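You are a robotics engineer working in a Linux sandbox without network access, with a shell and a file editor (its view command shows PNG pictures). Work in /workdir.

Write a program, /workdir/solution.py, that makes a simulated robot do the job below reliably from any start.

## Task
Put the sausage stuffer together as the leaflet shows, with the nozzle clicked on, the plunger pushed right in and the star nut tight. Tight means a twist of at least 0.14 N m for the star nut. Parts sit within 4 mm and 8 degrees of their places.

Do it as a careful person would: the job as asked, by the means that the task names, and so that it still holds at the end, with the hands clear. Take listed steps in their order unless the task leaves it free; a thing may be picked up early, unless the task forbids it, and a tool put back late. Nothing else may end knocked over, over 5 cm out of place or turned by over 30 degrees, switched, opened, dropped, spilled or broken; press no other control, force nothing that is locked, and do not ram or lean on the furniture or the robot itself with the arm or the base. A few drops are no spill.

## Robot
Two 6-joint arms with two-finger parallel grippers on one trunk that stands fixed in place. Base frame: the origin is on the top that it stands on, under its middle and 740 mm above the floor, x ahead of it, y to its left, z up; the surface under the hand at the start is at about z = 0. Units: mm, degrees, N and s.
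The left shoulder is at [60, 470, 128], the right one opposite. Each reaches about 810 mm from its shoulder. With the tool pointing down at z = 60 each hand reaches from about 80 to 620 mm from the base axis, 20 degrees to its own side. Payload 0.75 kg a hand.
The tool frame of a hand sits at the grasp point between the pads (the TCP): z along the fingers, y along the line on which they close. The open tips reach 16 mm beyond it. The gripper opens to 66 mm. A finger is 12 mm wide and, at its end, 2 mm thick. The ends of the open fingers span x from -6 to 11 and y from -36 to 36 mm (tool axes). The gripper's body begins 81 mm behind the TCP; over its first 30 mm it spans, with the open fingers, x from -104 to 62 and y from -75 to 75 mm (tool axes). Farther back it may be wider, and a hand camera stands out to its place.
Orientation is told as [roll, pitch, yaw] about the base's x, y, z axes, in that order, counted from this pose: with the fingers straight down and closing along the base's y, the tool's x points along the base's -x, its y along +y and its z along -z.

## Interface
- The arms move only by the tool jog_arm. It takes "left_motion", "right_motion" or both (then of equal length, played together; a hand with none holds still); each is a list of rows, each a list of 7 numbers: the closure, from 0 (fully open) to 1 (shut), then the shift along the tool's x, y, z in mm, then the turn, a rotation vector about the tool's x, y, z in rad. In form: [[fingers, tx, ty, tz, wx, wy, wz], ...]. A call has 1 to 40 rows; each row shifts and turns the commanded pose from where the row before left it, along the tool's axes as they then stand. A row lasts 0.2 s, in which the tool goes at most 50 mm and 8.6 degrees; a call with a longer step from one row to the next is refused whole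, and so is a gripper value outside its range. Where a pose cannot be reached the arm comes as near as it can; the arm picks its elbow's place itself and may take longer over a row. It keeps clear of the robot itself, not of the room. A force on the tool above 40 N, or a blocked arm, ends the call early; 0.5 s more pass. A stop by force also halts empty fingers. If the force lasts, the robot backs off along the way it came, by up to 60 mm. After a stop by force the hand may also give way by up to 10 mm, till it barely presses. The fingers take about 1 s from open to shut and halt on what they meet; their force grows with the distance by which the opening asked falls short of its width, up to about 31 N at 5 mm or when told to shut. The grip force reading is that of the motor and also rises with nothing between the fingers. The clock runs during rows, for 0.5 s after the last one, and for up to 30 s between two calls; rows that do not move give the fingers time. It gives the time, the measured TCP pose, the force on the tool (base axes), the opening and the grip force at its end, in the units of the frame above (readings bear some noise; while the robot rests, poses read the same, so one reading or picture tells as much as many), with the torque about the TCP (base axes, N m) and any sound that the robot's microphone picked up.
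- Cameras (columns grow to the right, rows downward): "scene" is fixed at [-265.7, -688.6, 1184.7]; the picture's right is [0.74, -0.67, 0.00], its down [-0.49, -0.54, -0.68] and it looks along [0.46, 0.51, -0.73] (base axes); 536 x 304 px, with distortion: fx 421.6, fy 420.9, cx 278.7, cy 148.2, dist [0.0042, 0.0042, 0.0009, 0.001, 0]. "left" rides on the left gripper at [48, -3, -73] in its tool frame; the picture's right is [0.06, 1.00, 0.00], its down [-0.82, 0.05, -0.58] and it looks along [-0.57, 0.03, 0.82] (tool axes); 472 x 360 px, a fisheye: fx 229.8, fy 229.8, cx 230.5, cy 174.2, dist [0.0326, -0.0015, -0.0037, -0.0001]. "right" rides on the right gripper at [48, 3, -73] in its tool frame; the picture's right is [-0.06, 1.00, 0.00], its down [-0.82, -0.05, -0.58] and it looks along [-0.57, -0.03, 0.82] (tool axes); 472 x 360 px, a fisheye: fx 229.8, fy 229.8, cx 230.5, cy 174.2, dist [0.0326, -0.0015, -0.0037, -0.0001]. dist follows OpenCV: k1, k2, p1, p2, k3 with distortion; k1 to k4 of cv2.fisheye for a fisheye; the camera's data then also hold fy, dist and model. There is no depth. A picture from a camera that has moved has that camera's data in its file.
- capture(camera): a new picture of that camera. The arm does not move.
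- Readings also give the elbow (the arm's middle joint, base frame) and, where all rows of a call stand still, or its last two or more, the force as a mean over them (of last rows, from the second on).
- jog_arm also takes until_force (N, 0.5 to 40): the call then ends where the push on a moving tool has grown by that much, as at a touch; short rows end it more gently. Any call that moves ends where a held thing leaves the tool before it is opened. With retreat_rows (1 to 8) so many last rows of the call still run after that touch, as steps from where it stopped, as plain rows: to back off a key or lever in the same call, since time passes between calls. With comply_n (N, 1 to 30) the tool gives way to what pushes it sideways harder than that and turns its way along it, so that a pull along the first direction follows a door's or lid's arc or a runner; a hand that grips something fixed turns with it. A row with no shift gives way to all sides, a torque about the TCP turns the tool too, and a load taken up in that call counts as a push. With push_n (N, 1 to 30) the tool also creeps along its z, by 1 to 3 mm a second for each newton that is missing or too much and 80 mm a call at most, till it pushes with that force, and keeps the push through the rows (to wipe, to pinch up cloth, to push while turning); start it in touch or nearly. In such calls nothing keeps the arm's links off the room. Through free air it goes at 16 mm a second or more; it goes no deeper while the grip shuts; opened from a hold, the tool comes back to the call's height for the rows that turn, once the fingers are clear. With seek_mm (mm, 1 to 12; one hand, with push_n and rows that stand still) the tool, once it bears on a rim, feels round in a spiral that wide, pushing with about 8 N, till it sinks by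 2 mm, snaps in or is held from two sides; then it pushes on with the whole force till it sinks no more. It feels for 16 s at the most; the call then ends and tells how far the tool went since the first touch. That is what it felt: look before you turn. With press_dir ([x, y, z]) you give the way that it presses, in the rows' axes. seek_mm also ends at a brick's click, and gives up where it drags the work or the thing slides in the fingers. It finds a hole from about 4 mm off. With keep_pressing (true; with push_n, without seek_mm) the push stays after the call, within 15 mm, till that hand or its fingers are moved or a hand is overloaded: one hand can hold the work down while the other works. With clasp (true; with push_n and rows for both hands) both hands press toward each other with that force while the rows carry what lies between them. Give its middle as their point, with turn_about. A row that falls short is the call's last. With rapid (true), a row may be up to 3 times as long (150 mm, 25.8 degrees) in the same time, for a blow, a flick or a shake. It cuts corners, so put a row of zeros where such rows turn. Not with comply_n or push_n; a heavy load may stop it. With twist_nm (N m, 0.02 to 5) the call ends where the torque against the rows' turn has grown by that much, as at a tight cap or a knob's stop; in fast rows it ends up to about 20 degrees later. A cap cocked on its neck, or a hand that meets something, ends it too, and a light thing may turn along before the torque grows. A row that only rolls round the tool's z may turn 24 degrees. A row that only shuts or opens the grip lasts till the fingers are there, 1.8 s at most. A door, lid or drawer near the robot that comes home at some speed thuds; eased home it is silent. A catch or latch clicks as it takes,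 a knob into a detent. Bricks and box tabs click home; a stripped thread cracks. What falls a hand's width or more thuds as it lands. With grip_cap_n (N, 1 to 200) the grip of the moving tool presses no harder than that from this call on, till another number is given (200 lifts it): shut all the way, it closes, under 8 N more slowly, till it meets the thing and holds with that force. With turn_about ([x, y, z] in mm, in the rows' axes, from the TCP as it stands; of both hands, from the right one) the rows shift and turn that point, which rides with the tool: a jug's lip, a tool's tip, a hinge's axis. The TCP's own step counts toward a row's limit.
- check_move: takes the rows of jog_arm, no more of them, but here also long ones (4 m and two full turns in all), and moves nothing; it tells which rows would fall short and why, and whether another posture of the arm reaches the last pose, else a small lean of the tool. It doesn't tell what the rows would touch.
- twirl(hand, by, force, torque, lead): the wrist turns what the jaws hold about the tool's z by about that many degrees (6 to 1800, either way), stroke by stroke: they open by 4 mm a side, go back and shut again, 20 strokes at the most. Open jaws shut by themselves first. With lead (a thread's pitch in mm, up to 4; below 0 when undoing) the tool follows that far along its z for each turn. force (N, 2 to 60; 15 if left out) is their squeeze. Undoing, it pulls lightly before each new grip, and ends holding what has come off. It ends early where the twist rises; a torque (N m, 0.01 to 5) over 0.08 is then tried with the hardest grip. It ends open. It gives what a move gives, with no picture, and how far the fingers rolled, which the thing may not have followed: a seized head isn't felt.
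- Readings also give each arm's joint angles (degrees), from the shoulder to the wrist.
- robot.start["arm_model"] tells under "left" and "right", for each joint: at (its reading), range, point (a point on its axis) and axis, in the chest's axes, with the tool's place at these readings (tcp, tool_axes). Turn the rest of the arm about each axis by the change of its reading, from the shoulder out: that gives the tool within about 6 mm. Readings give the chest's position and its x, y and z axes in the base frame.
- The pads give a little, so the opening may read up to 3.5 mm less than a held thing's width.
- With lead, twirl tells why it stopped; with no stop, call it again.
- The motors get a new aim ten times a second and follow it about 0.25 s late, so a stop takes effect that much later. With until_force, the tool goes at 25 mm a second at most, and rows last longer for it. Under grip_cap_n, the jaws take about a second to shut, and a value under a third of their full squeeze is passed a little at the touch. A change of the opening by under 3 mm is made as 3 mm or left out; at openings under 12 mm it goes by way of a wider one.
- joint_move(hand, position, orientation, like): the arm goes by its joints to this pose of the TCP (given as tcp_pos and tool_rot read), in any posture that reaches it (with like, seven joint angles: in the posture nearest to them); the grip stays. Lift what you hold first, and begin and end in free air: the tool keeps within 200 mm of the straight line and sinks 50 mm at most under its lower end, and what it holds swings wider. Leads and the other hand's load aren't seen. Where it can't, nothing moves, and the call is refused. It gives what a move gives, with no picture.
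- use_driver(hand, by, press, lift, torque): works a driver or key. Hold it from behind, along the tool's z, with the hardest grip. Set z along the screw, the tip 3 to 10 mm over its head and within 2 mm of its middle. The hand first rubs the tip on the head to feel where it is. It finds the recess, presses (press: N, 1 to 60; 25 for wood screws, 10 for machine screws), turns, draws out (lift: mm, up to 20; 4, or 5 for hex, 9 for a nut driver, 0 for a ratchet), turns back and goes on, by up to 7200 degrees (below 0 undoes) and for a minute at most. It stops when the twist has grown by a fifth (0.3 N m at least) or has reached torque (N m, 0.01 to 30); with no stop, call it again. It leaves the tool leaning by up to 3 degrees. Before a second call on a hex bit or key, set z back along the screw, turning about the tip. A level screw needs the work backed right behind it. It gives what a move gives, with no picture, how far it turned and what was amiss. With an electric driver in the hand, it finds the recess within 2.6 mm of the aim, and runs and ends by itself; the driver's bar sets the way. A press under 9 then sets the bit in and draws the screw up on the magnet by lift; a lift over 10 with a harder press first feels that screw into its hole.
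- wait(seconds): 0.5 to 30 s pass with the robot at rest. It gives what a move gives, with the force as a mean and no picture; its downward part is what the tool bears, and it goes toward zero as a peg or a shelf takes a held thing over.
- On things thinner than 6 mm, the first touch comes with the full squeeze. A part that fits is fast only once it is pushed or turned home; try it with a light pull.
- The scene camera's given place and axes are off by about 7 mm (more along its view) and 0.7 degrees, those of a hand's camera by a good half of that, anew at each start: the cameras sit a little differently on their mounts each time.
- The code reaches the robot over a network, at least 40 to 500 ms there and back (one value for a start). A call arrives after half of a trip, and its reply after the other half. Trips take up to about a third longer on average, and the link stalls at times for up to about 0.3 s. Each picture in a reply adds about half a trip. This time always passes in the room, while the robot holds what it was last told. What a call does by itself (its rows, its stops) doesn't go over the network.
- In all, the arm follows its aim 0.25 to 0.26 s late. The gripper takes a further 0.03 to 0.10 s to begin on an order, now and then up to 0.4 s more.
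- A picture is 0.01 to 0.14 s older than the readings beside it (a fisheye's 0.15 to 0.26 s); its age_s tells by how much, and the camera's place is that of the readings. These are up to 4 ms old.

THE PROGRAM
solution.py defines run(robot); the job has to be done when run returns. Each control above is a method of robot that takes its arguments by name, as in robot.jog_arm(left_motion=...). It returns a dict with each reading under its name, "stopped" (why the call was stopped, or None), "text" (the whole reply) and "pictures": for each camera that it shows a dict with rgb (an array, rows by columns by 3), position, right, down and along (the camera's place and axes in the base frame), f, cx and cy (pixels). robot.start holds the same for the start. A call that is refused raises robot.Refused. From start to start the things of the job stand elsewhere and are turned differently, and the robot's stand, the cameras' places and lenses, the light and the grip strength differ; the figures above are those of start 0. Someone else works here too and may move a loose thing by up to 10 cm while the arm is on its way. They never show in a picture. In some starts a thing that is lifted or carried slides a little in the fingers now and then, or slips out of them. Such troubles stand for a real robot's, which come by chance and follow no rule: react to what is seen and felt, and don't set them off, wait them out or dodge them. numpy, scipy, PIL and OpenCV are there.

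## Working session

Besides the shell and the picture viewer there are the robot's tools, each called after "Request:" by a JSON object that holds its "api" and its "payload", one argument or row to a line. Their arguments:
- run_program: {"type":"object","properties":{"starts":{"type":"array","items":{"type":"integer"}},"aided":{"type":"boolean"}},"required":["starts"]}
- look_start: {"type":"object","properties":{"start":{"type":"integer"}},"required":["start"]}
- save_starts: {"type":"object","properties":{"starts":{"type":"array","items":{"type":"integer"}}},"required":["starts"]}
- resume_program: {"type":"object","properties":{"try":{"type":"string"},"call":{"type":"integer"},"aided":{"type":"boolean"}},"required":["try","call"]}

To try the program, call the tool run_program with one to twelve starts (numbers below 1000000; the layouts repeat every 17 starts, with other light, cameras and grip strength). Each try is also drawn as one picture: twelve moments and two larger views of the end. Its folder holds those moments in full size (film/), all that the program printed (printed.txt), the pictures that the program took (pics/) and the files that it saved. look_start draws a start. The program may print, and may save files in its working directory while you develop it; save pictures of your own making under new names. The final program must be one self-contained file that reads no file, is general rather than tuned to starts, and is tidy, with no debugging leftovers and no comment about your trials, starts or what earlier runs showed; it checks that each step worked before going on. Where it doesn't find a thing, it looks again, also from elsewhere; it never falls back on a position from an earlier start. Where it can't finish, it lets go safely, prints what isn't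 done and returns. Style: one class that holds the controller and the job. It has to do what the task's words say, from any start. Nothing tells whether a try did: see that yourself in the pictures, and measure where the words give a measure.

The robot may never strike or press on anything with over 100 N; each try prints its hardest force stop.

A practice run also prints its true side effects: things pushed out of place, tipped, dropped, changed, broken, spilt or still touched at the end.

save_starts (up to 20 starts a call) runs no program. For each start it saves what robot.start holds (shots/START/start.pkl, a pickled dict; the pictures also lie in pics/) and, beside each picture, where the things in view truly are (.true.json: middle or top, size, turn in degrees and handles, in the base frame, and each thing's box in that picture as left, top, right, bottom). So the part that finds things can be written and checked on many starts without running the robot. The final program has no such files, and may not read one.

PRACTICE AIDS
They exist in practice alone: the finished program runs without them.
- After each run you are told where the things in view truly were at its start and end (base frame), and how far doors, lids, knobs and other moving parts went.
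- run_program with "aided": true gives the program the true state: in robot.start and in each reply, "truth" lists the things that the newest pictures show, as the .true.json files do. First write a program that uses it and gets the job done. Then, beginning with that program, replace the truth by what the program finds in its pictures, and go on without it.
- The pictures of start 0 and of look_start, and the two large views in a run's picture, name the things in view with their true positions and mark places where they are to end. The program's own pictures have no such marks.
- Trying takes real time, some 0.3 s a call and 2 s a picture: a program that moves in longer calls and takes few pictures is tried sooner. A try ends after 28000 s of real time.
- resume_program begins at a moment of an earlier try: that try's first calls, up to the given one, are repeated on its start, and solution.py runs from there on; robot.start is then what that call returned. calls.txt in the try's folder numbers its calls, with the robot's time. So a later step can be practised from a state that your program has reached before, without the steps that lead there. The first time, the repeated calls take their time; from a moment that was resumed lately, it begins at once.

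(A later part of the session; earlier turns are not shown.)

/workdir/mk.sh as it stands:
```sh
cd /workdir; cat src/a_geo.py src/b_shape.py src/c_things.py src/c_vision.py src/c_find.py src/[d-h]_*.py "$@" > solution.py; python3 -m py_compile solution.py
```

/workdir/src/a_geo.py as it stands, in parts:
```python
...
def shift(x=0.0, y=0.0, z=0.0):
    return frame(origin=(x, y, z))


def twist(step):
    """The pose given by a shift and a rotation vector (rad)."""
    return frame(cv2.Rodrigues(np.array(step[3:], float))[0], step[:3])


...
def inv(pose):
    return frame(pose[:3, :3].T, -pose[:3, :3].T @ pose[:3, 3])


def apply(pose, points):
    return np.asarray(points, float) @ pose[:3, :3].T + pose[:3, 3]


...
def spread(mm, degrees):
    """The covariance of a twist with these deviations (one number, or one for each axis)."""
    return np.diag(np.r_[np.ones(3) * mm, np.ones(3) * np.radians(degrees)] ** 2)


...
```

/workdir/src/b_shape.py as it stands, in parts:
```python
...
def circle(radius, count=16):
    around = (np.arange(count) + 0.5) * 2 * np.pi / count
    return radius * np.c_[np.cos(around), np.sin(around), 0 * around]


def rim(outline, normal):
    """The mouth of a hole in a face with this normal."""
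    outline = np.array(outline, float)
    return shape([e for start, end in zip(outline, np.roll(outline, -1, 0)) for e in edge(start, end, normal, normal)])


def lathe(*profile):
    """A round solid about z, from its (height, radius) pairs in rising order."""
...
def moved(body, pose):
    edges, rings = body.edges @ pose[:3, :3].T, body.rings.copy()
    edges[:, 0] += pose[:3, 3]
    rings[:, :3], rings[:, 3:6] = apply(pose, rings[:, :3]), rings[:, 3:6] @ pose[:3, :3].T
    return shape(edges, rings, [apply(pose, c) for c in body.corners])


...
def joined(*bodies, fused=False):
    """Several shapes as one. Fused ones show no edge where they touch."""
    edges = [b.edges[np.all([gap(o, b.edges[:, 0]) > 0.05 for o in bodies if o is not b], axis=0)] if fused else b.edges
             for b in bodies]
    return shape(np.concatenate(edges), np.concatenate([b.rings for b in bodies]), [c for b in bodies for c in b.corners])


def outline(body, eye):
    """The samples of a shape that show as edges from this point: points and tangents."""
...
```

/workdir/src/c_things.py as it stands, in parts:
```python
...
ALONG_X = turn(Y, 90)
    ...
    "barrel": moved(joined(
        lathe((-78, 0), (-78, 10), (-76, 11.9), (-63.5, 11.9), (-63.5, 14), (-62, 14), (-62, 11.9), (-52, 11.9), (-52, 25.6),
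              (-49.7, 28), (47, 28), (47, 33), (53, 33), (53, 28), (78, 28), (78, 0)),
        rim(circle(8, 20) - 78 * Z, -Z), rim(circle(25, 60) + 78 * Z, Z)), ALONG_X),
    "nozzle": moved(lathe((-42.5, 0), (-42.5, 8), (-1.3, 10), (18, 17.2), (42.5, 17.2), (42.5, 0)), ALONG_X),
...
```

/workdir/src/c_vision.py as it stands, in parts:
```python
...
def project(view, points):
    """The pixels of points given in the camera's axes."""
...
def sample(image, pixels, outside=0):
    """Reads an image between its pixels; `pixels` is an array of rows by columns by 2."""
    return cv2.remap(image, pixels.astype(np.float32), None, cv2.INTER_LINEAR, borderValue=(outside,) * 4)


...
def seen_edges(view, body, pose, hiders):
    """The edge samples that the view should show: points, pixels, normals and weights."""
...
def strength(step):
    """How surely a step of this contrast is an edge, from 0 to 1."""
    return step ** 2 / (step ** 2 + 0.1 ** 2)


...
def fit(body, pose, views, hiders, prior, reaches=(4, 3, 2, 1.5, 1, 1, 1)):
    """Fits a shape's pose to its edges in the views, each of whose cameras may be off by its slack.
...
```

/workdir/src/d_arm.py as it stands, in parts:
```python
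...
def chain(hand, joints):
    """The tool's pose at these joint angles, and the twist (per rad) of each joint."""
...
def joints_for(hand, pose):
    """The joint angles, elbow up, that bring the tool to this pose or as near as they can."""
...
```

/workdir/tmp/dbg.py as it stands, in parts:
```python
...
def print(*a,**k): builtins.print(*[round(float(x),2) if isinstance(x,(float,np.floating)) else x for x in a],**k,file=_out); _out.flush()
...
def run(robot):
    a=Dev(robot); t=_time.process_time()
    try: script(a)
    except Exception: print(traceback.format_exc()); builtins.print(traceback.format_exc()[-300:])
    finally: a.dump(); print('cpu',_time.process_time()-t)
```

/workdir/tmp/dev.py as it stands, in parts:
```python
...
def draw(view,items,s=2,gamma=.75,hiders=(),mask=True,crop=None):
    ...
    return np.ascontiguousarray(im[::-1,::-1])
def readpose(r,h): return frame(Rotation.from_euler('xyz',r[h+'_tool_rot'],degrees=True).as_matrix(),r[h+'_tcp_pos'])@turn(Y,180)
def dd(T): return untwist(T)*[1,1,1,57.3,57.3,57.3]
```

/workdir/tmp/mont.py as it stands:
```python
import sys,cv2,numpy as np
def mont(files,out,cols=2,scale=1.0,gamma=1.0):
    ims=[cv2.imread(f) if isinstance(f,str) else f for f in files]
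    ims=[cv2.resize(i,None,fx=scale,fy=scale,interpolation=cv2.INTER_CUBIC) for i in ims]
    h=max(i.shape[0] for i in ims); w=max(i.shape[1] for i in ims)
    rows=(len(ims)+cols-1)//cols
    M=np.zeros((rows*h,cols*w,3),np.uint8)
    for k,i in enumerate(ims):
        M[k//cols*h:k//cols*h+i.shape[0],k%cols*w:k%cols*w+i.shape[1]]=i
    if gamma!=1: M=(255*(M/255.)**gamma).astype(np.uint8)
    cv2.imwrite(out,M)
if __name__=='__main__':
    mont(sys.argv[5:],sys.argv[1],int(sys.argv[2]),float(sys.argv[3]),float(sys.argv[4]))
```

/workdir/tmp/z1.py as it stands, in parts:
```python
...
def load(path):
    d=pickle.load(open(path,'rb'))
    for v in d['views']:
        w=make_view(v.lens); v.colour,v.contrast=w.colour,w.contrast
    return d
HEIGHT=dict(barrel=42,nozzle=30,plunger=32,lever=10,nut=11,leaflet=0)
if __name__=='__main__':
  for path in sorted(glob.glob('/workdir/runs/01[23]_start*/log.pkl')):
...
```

View /workdir/tmp/a.png

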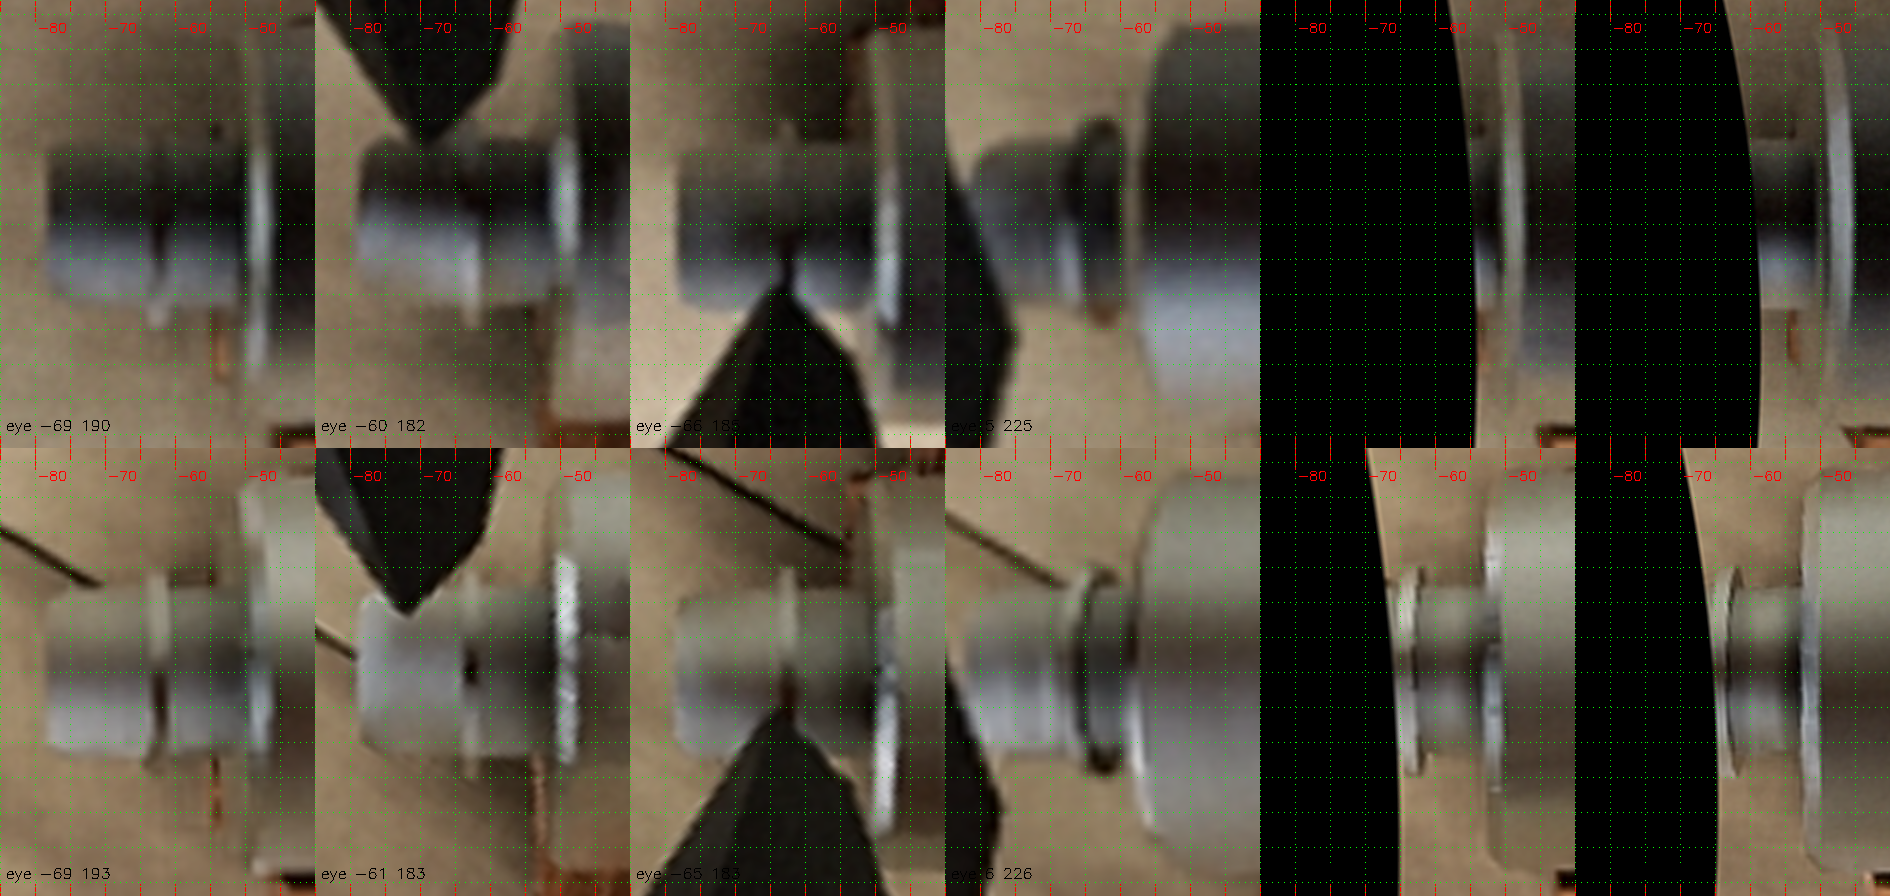

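```bash
cd /workdir; cat > tmp/refit.py <<'EOF'
exec(open('/workdir/tmp/z4.py').read().split("if __name__")[0])
from scipy.spatial import cKDTree
def assoc(view,body,pose,hiders,reach):
    seen=seen_edges(view,body,pose,hiders)
    offsets = np.arange(-int(2.5 * reach) - 2, int(2.5 * reach) + 2.1, 0.5)
    lines = seen.pixels[:, None] + offsets[:, None] * seen.normals[:, None]
    aside = seen.normals[:, None, ::-1] * (1, -1)
    profiles = sum(sample(view.contrast, lines + k * aside) for k in (-1, 0, 1)) / 3
    steps = np.linalg.norm(profiles[:, 4:] - profiles[:, :-4], axis=2)
    before, middle, after = steps[:, :-2], steps[:, 1:-1], steps[:, 2:]
    peaks = (middle >= before) & (middle > after) & (sample(view.blocked, lines, 1)[:, 3:-3] == 0)
    places = offsets[3:-3] + 0.25 * np.clip((before - after) / np.minimum(before + after - 2 * middle, -1e-6), -1, 1)
    scores = peaks * strength(middle) * np.exp(-0.5 * (places / reach) ** 2)
    best = np.arange(len(scores)), scores.argmax(1)
    return seen,places[best],scores[best]*seen.weights
def refit(build,P,free,obs,reaches=(3,3,2,2,1.5,1.5,1,1,1,1),prior=spread(10,(5,5,5)),psig=2.):
    """obs: list of [view,pose,hiders]; per-view pose free"""
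    P0=dict(P)
    for reach in reaches:
        body=build(Record(**P)); alts=[build(Record(**{**P,k:P[k]+.003})) for k in free]
        n=len(free); H=np.eye(n)/psig**2; g=np.array([(P0[k]-P[k])/psig**2 for k in free]); back=[]; sup=[]
        for o in obs:
            view,pose,hid=o[:3]
            seen,r,w=assoc(view,body,pose,hid,reach); sup.append(w.sum()/seen.weights.sum()); w=w/(1.5*reach)**2
            sl=np.stack([((project(view,apply(seen.into,seen.points+.05*a))-seen.pixels)*seen.normals).sum(1)/.05 for a in (X,Y,Z)],1)
            Jp=np.c_[sl,np.cross(seen.points,sl)]; eye=inv(seen.into)[:3,3]; Js=[]
            for alt in alts:
                q=outline(alt,eye)[0]; d,i=cKDTree(q).query(seen.points); mv=(q[i]-seen.points)/.003*(d<.05)[:,None]; Js.append((mv*sl).sum(1))
            Js=np.array(Js).T.reshape(len(r),n)
            A=np.linalg.inv((Jp.T*w)@Jp+np.linalg.inv(o[3] if len(o)>3 else prior)); B=(Jp.T*w)@Js; b=(Jp.T*w)@r
            H+=(Js.T*w)@Js-B.T@A@B; g+=(Js.T*w)@r-B.T@A@b; back.append((A,B,b))
        dx=np.linalg.solve(H,g)
        for k,x in zip(free,dx): P[k]+=x
        for o,(A,B,b) in zip(obs,back): o[1]=o[1]@twist(A@(b-B@dx))
    sd=np.sqrt(np.diag(np.linalg.inv(H)))
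    print(' '.join('%s=%.2f(%.2f)'%(k,P[k],s) for k,s in zip(free,sd))); print('support',np.array(sup))
    return P
def show(build,P,obs,out='tmp/a.png',s=3,r=(100,100),cols=3):
    body=build(Record(**P)); mont([draw(o[0],[(body,o[1])],s,crop=(o[1][:3,3],r),hiders=o[2],mask=False) for o in obs],out,cols)
EOF
cat > tmp/z5.py <<'EOF'
exec(open('/workdir/tmp/refit.py').read())
def barrel(p):
    return moved(joined(lathe((p.x0,0),(p.x0,p.r0),(p.x1,p.rs),(p.b0,p.rs),(p.b0,p.rb),(p.b1,p.rb),(p.b1,p.rn),(p.s0,p.rn),(p.s0,p.r1),(p.s1,p.R),(p.f0,p.R),(p.f0,p.RF),(p.f1,p.RF),(p.f1,p.R),(p.x9,p.R),(p.x9,0)),
      rim(circle(p.rh,20)+p.x0*Z,-Z),rim(circle(p.ri,60)+p.x9*Z,Z)),ALONG_X)
P=dict(x0=-78,r0=10,x1=-75.5,rs=11.9,b0=-63.5,b1=-61.5,rb=15,rn=12,s0=-50,r1=26,s1=-48,R=28,f0=48,f1=53,RF=33,x9=78,rh=8,ri=25)
obs=[]
for run in('014_start0','014_start2'):
    d=load(f'/workdir/runs/{run}/log.pkl')
    for k in range(20,34):
        if k>=len(d['views']) or k in(29,31,32): continue
        v=d['views'][k]; T=v.pose@dict(v.fits)['barrel']@shift(-1.5) if k>24 else v.places['barrel']
        v.slack=np.zeros((6,6)); obs.append([v,fit(barrel(Record(**P)),T,[v],[],spread(2,(.1,1,1))).pose,[]])
refit(barrel,P,[k for k in P if k not in('x0','x9','ri')],obs)
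print(np.array([o[1][:3,3] for o in obs]))
show(barrel,P,[obs[i] for i in (9,12,13,14,15,-1)],r=(105,130))
EOF
python3 tmp/z5.py
```

```text
Traceback (most recent call last):
  File "/workdir/tmp/z5.py", line 1, in <module>
    exec(open('/workdir/tmp/refit.py').read())
    ~~~~^^^^^^^^^^^^^^^^^^^^^^^^^^^^^^^^^^^^^^
  File "<string>", line 1, in <module>
  File "<string>", line 1
    exec(open('/workdir/tmp/z1.py').read().split("
                                                 ^
SyntaxError: unterminated string literal (detected at line 1)
```

View /workdir/tmp/a.png

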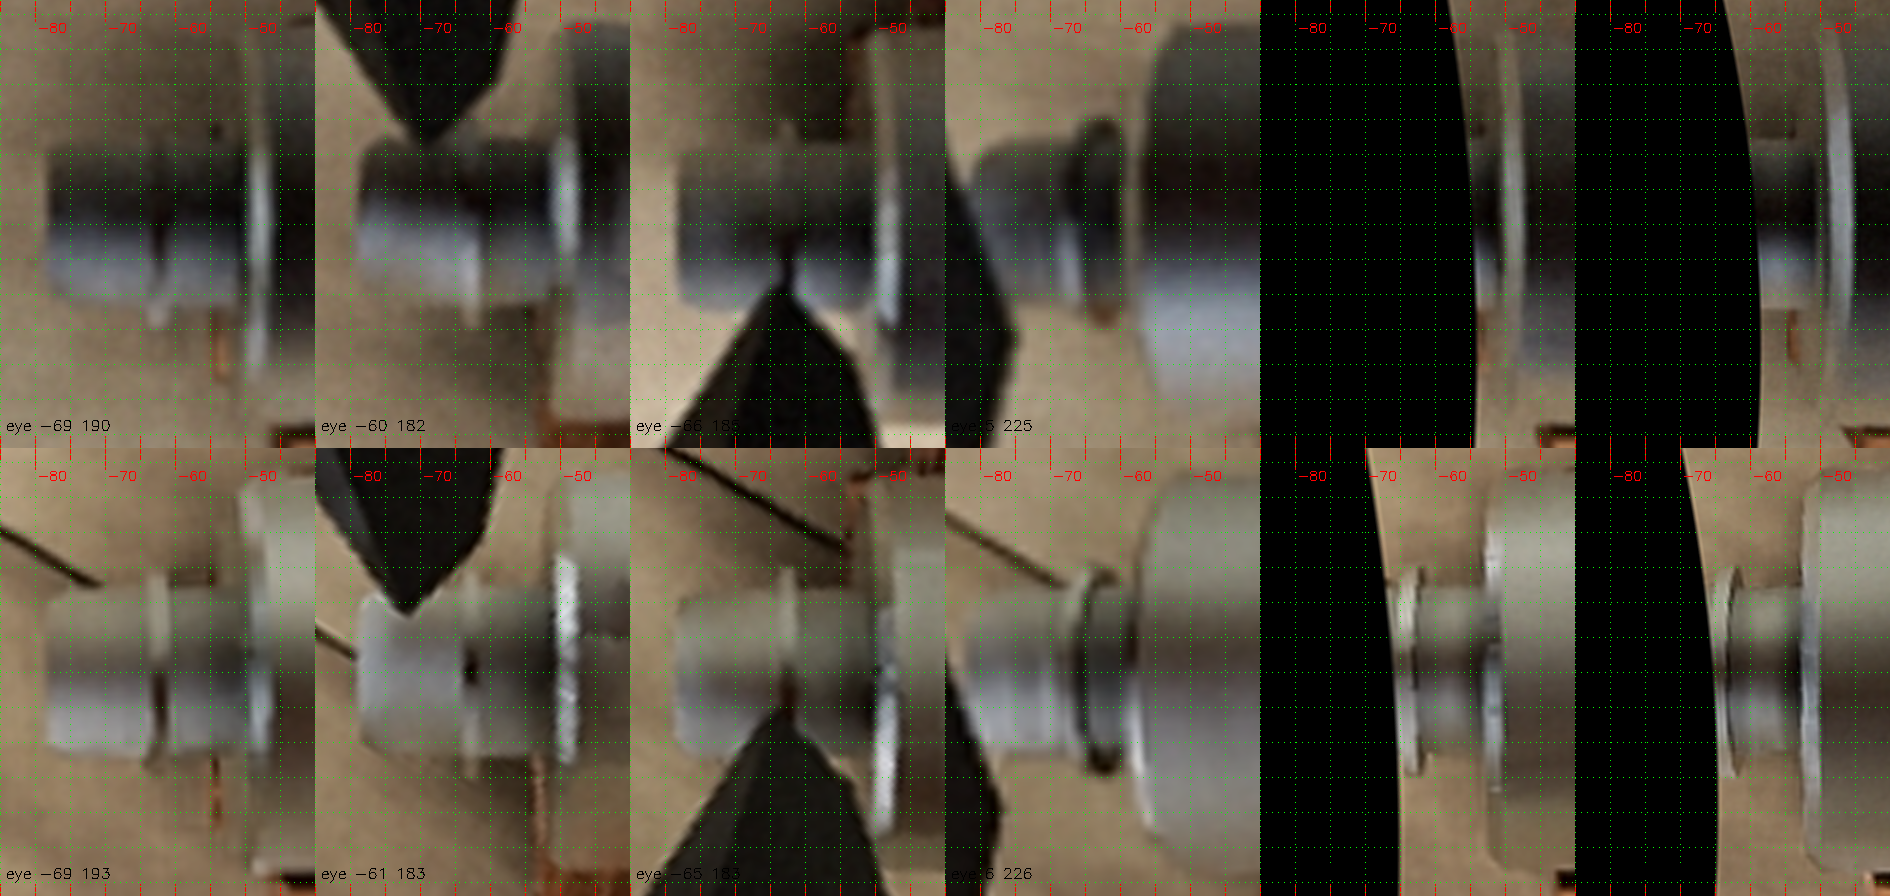

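```bash
cd /workdir; python3 - <<'EOF'
z1=open('tmp/z1.py').read().split("if __name__")[0].split('\n',1)[1]
z4=open('tmp/z4.py').read().split('\n',1)[1].split("if __name__")[0]
open('tmp/dev.py','a').write(z1+z4)
r=open('tmp/refit.py').read().split('\n',1)[1]
open('tmp/refit.py','w').write("exec(open('/workdir/tmp/dev.py').read())\n"+r)
EOF
python3 tmp/z5.py
```

```text
r0=10.00(2.00) x1=-77.84(0.32) rs=11.48(0.17) b0=-63.85(0.28) b1=-61.76(0.28) rb=14.79(0.22) rn=12.02(0.07) s0=-52.20(0.25) r1=25.65(0.15) s1=-50.07(0.26) R=27.95(0.08) f0=47.63(0.20) f1=49.61(0.23) RF=33.72(0.10) rh=7.74(0.38)
support [0.61 0.63 0.69 0.58 0.69 0.56 0.62 0.66 0.65 0.66 0.68 0.7  0.63 0.72 0.67 0.65 0.67 0.71 0.7  0.75]
[[271.19 259.07  40.8 ]
 [272.5  258.7   39.73]
 [272.97 258.19  39.59]
 [271.18 258.92  38.76]
 [271.97 260.12  40.88]
 [271.66 258.76  40.87]
 [271.99 258.74  40.38]
 [271.98 258.5   40.26]
 [271.55 259.23  97.12]
 [194.26 251.89  39.91]
 [193.34 252.38  40.87]
 [194.83 252.21  40.34]
 [193.39 251.43  40.09]
 [194.05 252.24  40.53]
 [194.08 252.37  40.44]
 [194.21 252.65  40.6 ]
 [194.63 252.74  40.5 ]
 [193.24 255.76 100.13]
 [421.81 214.65 124.04]
 [421.37 216.47  81.44]]
```

```bash
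cd /workdir; cat > tmp/z4.py <<'EOF'
exec(open('/workdir/tmp/dev.py').read())
ims=[]
for run,ks in(('014_start0',(20,23)),('014_start2',(20,21,23,25))):
    d=load(f'/workdir/runs/{run}/log.pkl')
    T=d['views'][25].pose@dict(d['views'][25].fits)['barrel']
    for k in ks:
        v=d['views'][k]; ims.append(rect(v,T,(-85,95),(-38,38),5))
mont(ims,'tmp/a.png',2)
EOF
python3 tmp/z4.py
```

```text
(no output)
```

View /workdir/tmp/a.png

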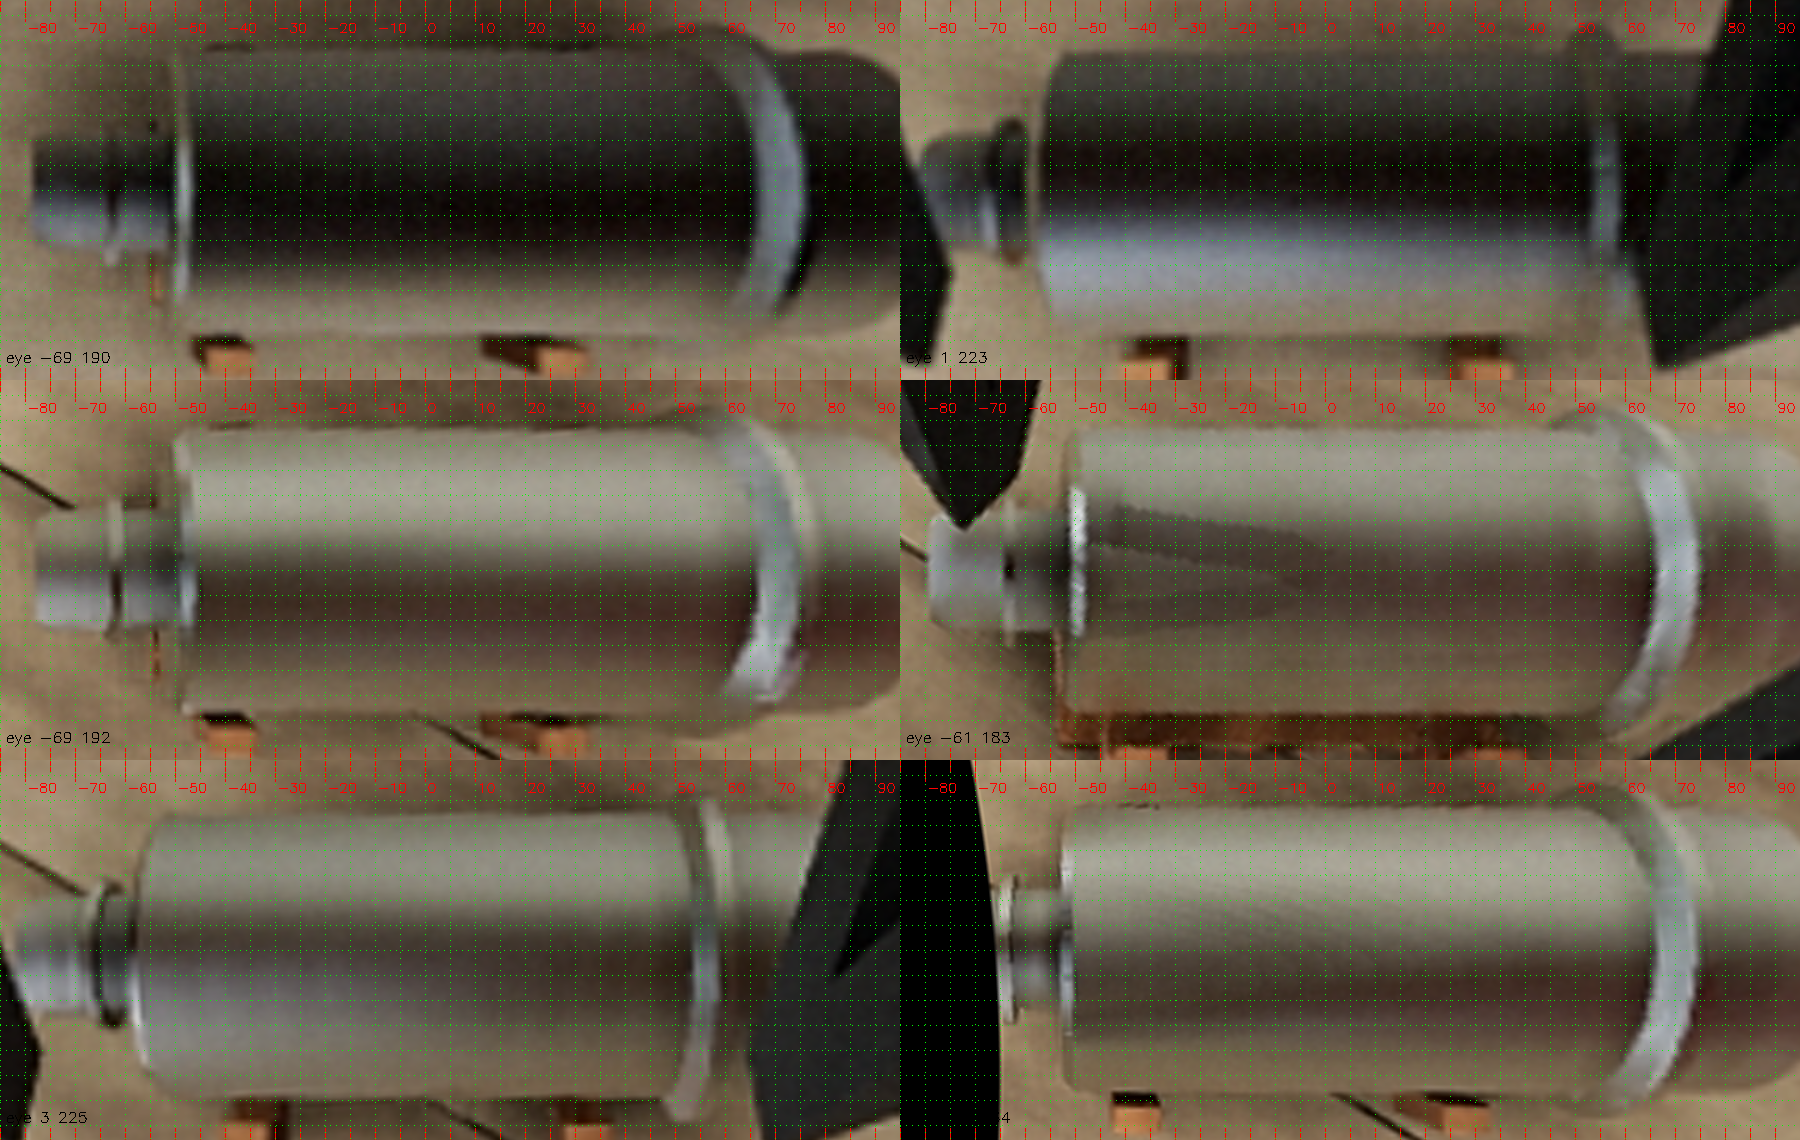

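```bash
cd /workdir; python3 - <<'EOF'
s=open('tmp/z5.py').read()
s=s.replace("(p.f0,p.R),(p.f0,p.RF),(p.f1,p.RF),(p.f1,p.R)","(p.f0,p.R),(p.f1,p.RF),(p.f2,p.RF),(p.f2,p.R)").replace("s0=-50,r1=26,s1=-48,R=28,f0=48,f1=53","s0=-52.2,r1=25.7,s1=-50,R=28,f0=46.5,f1=49.3,f2=52.3").replace("@shift(-1.5)","").replace("'ri')","'ri','r0','x1')").replace("x1=-75.5","x1=-76.3")
open('tmp/z5.py','w').write(s)
EOF
python3 tmp/z5.py | head -3
```

```text
rs=11.69(0.18) b0=-63.53(0.18) b1=-61.42(0.17) rb=14.89(0.21) rn=12.07(0.07) s0=-51.76(0.16) r1=25.88(0.15) s1=-49.59(0.17) R=28.08(0.07) f0=47.04(0.19) f1=50.79(0.21) f2=50.92(0.22) RF=33.21(0.08) rh=7.90(0.40)
support [0.68 0.7  0.77 0.67 0.69 0.67 0.71 0.71 0.69 0.7  0.74 0.74 0.73 0.76 0.74 0.7  0.71 0.75 0.76 0.78]
[[271.21 259.3   40.29]
```

View /workdir/tmp/a.png

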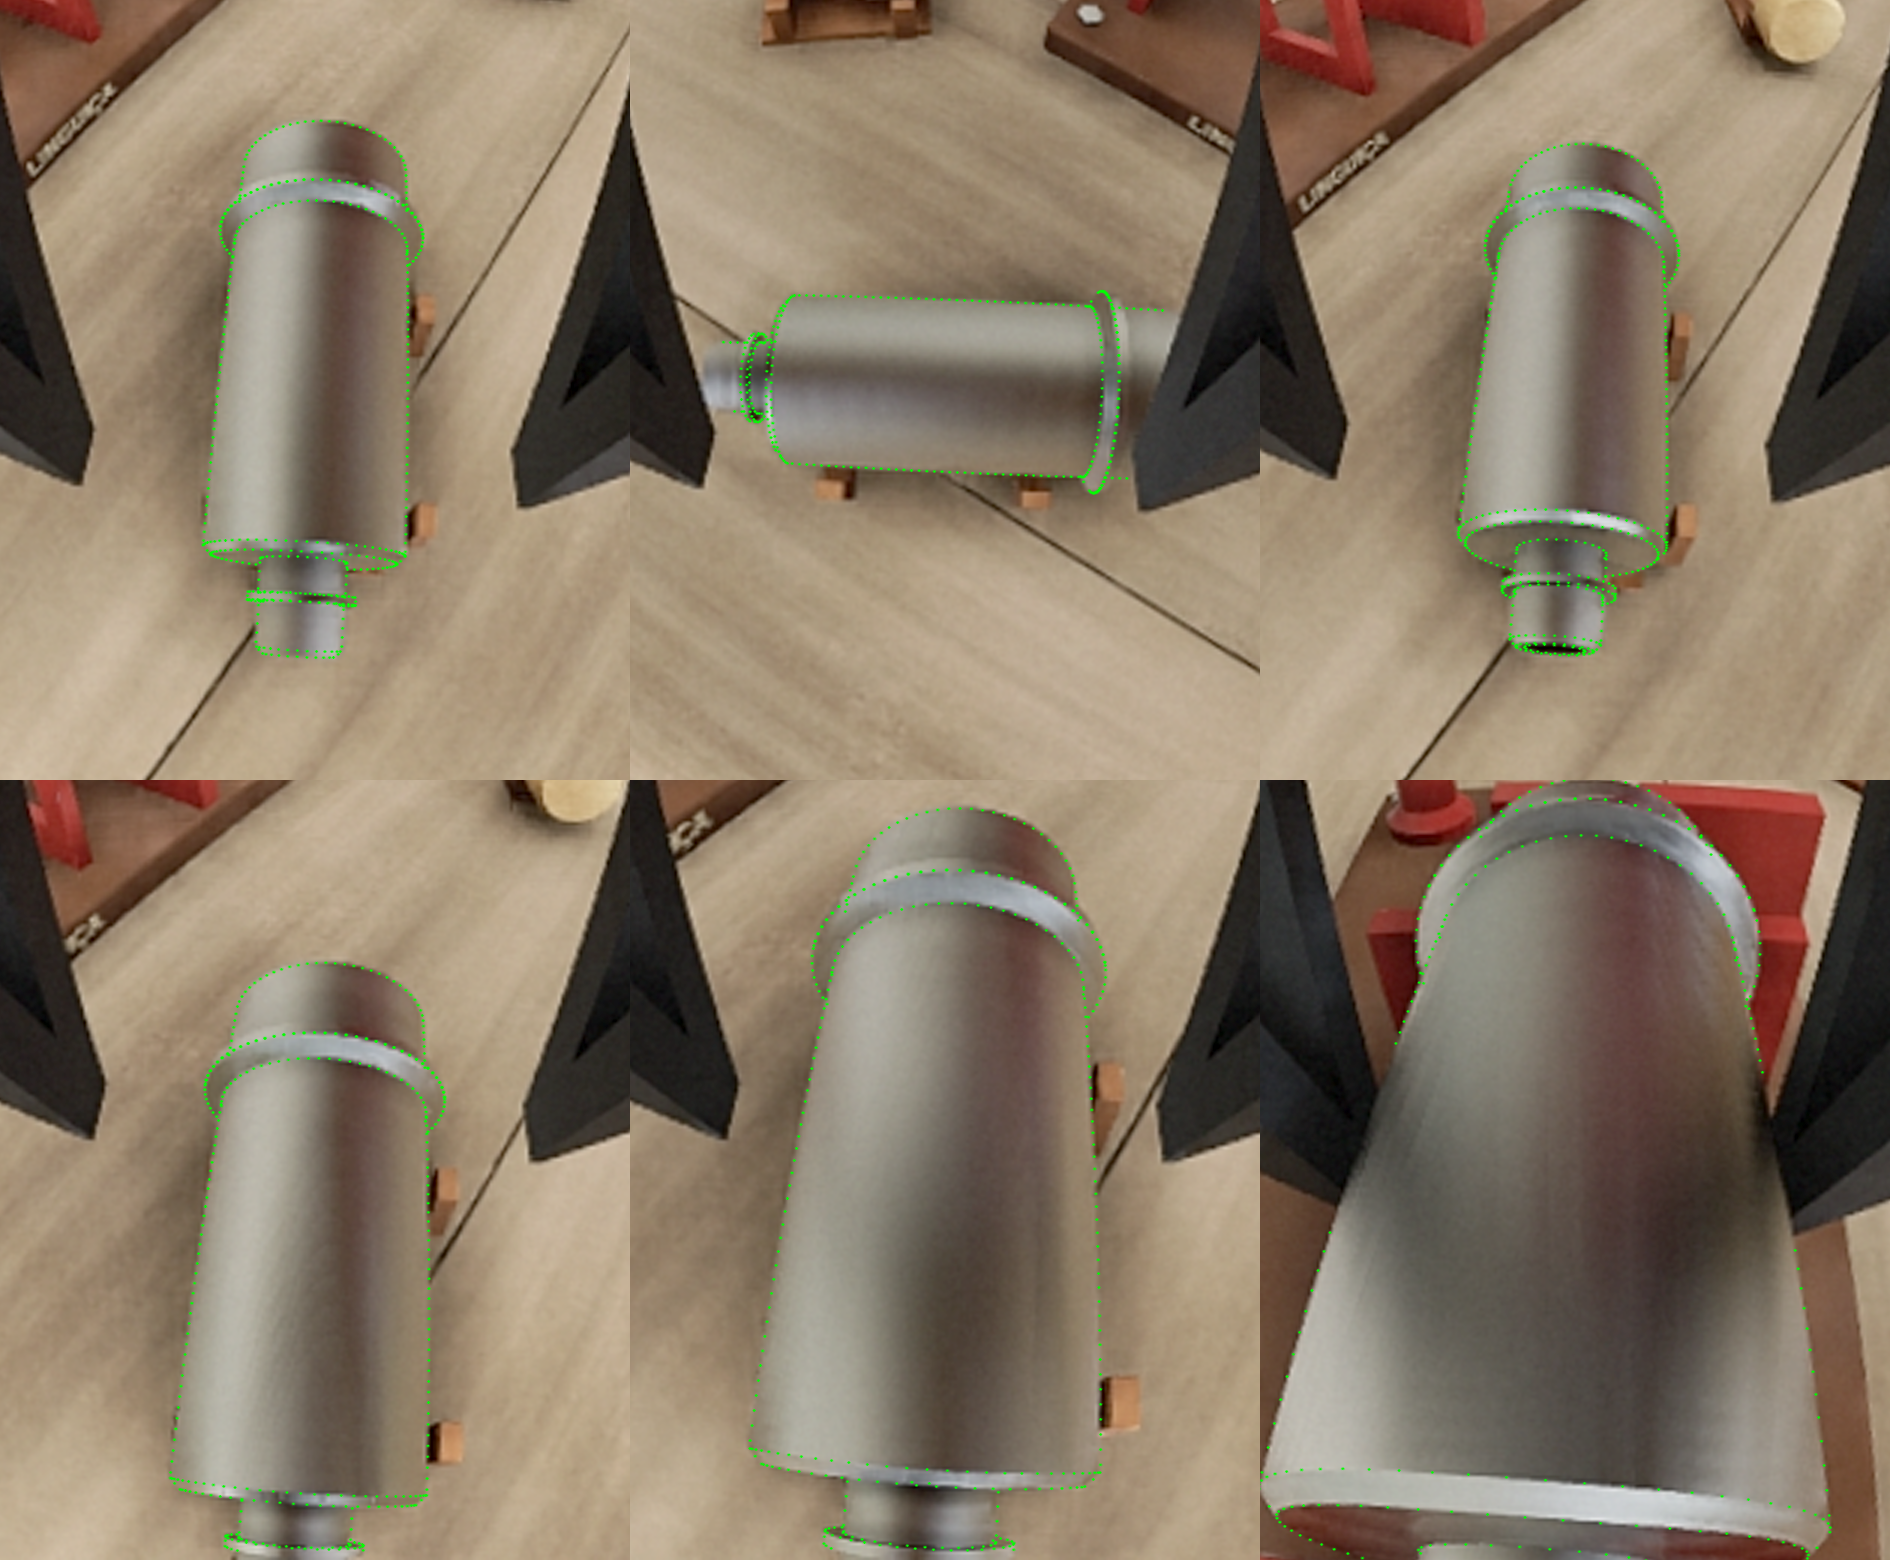

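```bash
cd /workdir; python3 - <<'EOF'
s=open('src/c_things.py').read()
a=s.index('        lathe((-78, 0)'); b=s.index('        rim(circle(8, 20)')
s=s[:a]+'''        lathe((-78, 0), (-78, 10), (-76.3, 11.7), (-63.5, 11.7), (-63.5, 15), (-61.5, 15), (-61.5, 12), (-51.8, 12), (-51.8, 25.9),
              (-49.6, 28), (47, 28), (50.7, 33.1), (54, 33.1), (54, 28), (78, 28), (78, 0)),
'''+s[b:]
open('src/c_things.py','w').write(s)
EOF
cat > tmp/z6.py <<'EOF'
exec(open('/workdir/tmp/dev.py').read())
def replay(run,h,start=None):
    d=pickle.load(open(f'/workdir/runs/{run}/log.pkl','rb'))
    st=int(run.split('start')[1]); s0=pickle.load(open(f'/workdir/shots/{st}/start.pkl','rb'))
    C=readpose(s0,h); out=[]
    for n,k,a,r in d['calls']:
        if k=='jog_arm' and h+'_motion' in a:
            for row in a[h+'_motion']: C=C@twist(row[1:])
        if h+'_tcp_pos' in r:
            T=readpose(r,h); q=joints_for(h,T); J=chain(h,q)[1]
            F=np.array(r[h+'_force']); M=np.array(r[h+'_torque'])*1000+np.cross(T[:3,3],F)
            out.append((n,k,q,joints_for(h,C)-q,J.T@np.r_[F,M]/1000,F,np.array(r[h+'_torque'])))
    return out
if __name__=='__main__':
  o=replay('014_start2','left')
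  for x in o[-42:]: print(x[0],x[1][:4],x[3],x[4],x[5])
  L=np.array([x[3] for x in o]); T=np.array([x[4] for x in o])
  for j in range(6):
    p=np.polyfit(L[:,j],T[:,j],1); print(j,p,np.std(T[:,j]-np.polyval(p,L[:,j])))
EOF
python3 tmp/z6.py
```

```text
111 wait [-0.11  0.06 -0.27  0.   -0.21 -0.32] [-0.38  1.53  2.69 -0.09  1.17  0.03] [-4.9  4.5 -3.9]
113 jog_ [ 0.01 -0.79  0.73 -0.46 -0.79  0.09] [-0.24  0.57 -1.06 -0.04 -0.99  0.01] [ 4.9 -2.9 -0.9]
114 jog_ [ 0.23 -0.74  0.66 -0.28 -0.44  0.51] [-0.12  0.51 -0.67 -0.02 -0.66  0.  ] [ 3.4 -2.1 -0.8]
115 jog_ [ 0.36 -0.75  0.42 -0.2  -0.03  0.34] [ 0.4   0.66 -0.68  0.1  -0.79 -0.01] [ 3.  -3.2 -1.3]
116 jog_ [ 0.17 -0.73 -0.02 -0.08  0.33  0.16] [-0.52  0.84  0.1  -0.19 -0.48  0.  ] [ 1.9  0.1 -2.3]
117 jog_ [-0.09 -0.74 -0.23 -0.05  0.19  0.06] [0.23 2.33 1.8  0.1  0.08 0.01] [-1.3  0.3 -5.6]
118 jog_ [ 0.02 -0.77 -0.13 -0.03 -0.2   0.34] [ 0.21  2.18  2.22  0.13  0.46 -0.  ] [-2.9  1.5 -5.3]
119 jog_ [ 0.15 -0.76 -0.12 -0.    0.02  0.06] [ 0.29  1.32  0.35  0.18 -0.35 -0.01] [ 1.3 -1.7 -2.8]
120 jog_ [ 0.24 -0.74 -0.1  -0.19  0.19 -0.09] [ 0.28  1.65  1.03  0.06 -0.08 -0.05] [-0.2 -0.5 -3.8]
121 jog_ [ 0.23 -0.7   0.16 -0.21  0.21 -0.28] [ 0.03  0.67 -0.96  0.08 -1.04  0.02] [ 4.3 -3.2 -1.4]
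122 wait [ 0.23 -0.68  0.11 -0.21  0.24 -0.28] [-0.19  0.81 -1.04 -0.06 -1.16  0.03] [ 5.1 -3.2 -1.7]
124 jog_ [ 0.13  0.14  0.46 -0.07 -0.35  0.1 ] [-0.17  0.18  0.11 -0.11  0.1  -0.02] [ 0.4  0.2 -0.1]
125 wait [ 0.12  0.13  0.39 -0.07 -0.27  0.09] [-0.18  0.06 -0.24 -0.14 -0.1   0.01] [ 1.2 -0.4  0.1]
127 jog_ [-0.26 -1.23  0.59  0.11 -0.63 -0.03] [-0.31  0.83 -1.44 -0.21 -1.34  0.01] [ 6.5 -3.8 -2. ]
128 jog_ [-0.13 -1.2  -0.2  -0.03 -0.03  0.25] [ 0.08  1.81  0.3   0.   -0.65 -0.03] [ 2.5 -1.9 -4.3]
129 jog_ [ 0.01 -1.19 -0.57 -0.18  0.18  0.34] [ 0.22  2.26  1.55  0.15 -0.09 -0.01] [-0.8  0.  -5.5]
130 jog_ [ 0.1  -1.16 -0.62 -0.37  0.1   0.32] [ 0.5   2.11  1.57  0.34  0.01 -0.  ] [-1.5 -0.3 -5.1]
131 wait [ 0.1  -1.17 -0.43 -0.31 -0.    0.31] [ 0.17  2.25  1.54  0.18 -0.06  0.02] [-0.7  0.  -5.4]
133 jog_ [-0.    0.01  0.68 -0.34 -0.6  -0.12] [ 0.16 -0.46 -0.38  0.07  0.11  0.07] [ 0.2 -0.8  1.5]
134 jog_ [-0.2  -0.01  0.93 -0.38 -0.61 -0.44] [ 1.09 -4.09 -2.9   0.32 -0.15  0.14] [-0.7 -2.9  9.3]
135 jog_ [-0.35  0.3   0.56 -0.45  0.08 -0.82] [ 0.61 -4.26 -4.29  0.25 -1.04  0.17] [ 3.7 -4.8  9.4]
136 jog_ [-0.55  0.28  0.9  -0.42  0.13 -1.2 ] [ 1.05 -3.39 -3.8   0.39 -1.23  0.24] [ 3.  -5.7  7. ]
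137 jog_ [-0.72  0.33  0.9  -0.49  0.34 -1.44] [ 0.66 -3.8  -4.81  0.24 -1.63  0.22] [ 6.  -6.7  8.1]
138 jog_ [-0.88  0.37  0.93 -0.54  0.47 -1.59] [ 1.15 -2.19 -2.95  0.51 -1.31  0.27] [ 2.4 -5.6  3.9]
139 jog_ [-1.03  0.34  1.04 -0.66  0.47 -1.63] [ 1.27 -3.29 -4.72  0.51 -1.92  0.3 ] [ 5.6 -8.3  6.5]
140 jog_ [-1.15  0.38  1.04 -0.85  0.64 -1.52] [ 1.23 -3.68 -5.39  0.45 -2.18  0.27] [ 7.  -9.1  7.4]
141 jog_ [-1.26  0.41  1.05 -1.03  0.75 -1.26] [ 1.83 -3.31 -4.84  0.85 -2.15  0.26] [ 5.  -9.3  6.1]
142 jog_ [-1.35  0.42  1.07 -1.22  0.85 -0.96] [ 2.12 -3.57 -5.98  0.91 -2.78  0.19] [  7.7 -11.8   6.6]
143 jog_ [-1.48  0.38  1.16 -1.31  0.87 -0.65] [ 2.37 -3.   -5.51  1.2  -2.65  0.19] [  7.1 -12.1   5.5]
144 wait [-1.54  0.4   1.13 -1.16  0.9  -0.76] [ 2.31 -3.1  -5.74  1.08 -2.73  0.08] [  7.9 -12.2   5.8]
146 jog_ [-1.82  0.88  1.19 -0.9   0.11 -0.71] [ 1.96 -6.15 -6.01  1.11 -1.39  0.07] [ 3.1 -7.8 13.7]
147 jog_ [-1.35  0.92  0.77 -1.05  0.08  0.37] [ 2.02 -5.21 -4.43  1.21 -0.66  0.09] [ 0.6 -6.2 11.9]
148 jog_ [-0.88  0.93  0.7  -1.29 -0.37  1.21] [ 1.22 -5.17 -3.65  0.84 -0.15 -0.02] [-0.5 -2.9 12.1]
149 jog_ [-0.65  0.95  0.45 -0.95 -0.53  1.32] [ 0.72 -5.47 -2.33  0.44  0.78 -0.11] [-4.3  1.3 13.2]
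150 jog_ [-0.42  0.91  0.31 -0.58 -0.8   1.33] [ 0.95 -5.13 -1.15  0.48  1.45 -0.16] [-7.3  2.9 12.8]
151 jog_ [-0.22  0.94  0.05 -0.16 -0.89  1.22] [ 0.31 -5.33 -0.3  -0.01  2.1  -0.2 ] [-9.3  6.1 13.7]
152 jog_ [-0.01  0.93 -0.16  0.25 -1.02  0.94] [-0.19 -4.6   1.48 -0.18  2.8  -0.17] [-12.8   9.8  12. ]
153 jog_ [ 0.32  0.88 -0.33  0.35 -1.22  1.04] [-0.63 -3.74  2.64 -0.66  3.05 -0.22] [-14.2  12.    9.8]
154 jog_ [ 0.64  0.87 -0.57  0.49 -1.32  1.09] [-0.94 -3.93  2.14 -0.57  3.11 -0.19] [-12.3  11.6  11. ]
155 jog_ [ 0.96  0.88 -0.83  0.64 -1.38  0.96] [-1.3  -2.68  4.5  -0.7   3.98 -0.13] [-16.7  15.4   8.2]
156 jog_ [ 1.31  0.74 -0.88  0.67 -1.69  0.92] [-1.43 -3.79  4.74 -1.02  4.52 -0.18] [-19.4  17.7  10.9]
157 wait [ 1.3   0.73 -0.87  0.57 -1.63  0.96] [-1.28 -3.    5.25 -0.91  4.58 -0.18] [-19.5  17.4   9.2]
0 [-1.09  0.14] 0.3125608174437785
1 [-2.54 -0.52] 1.286835135062607
2 [-3.39 -0.12] 1.1307953086851277
3 [-0.52 -0.01] 0.23025197462788763
4 [-1.77 -0.04] 0.8624227326463118
5 [-0.14  0.01] 0.0442354835666697
```

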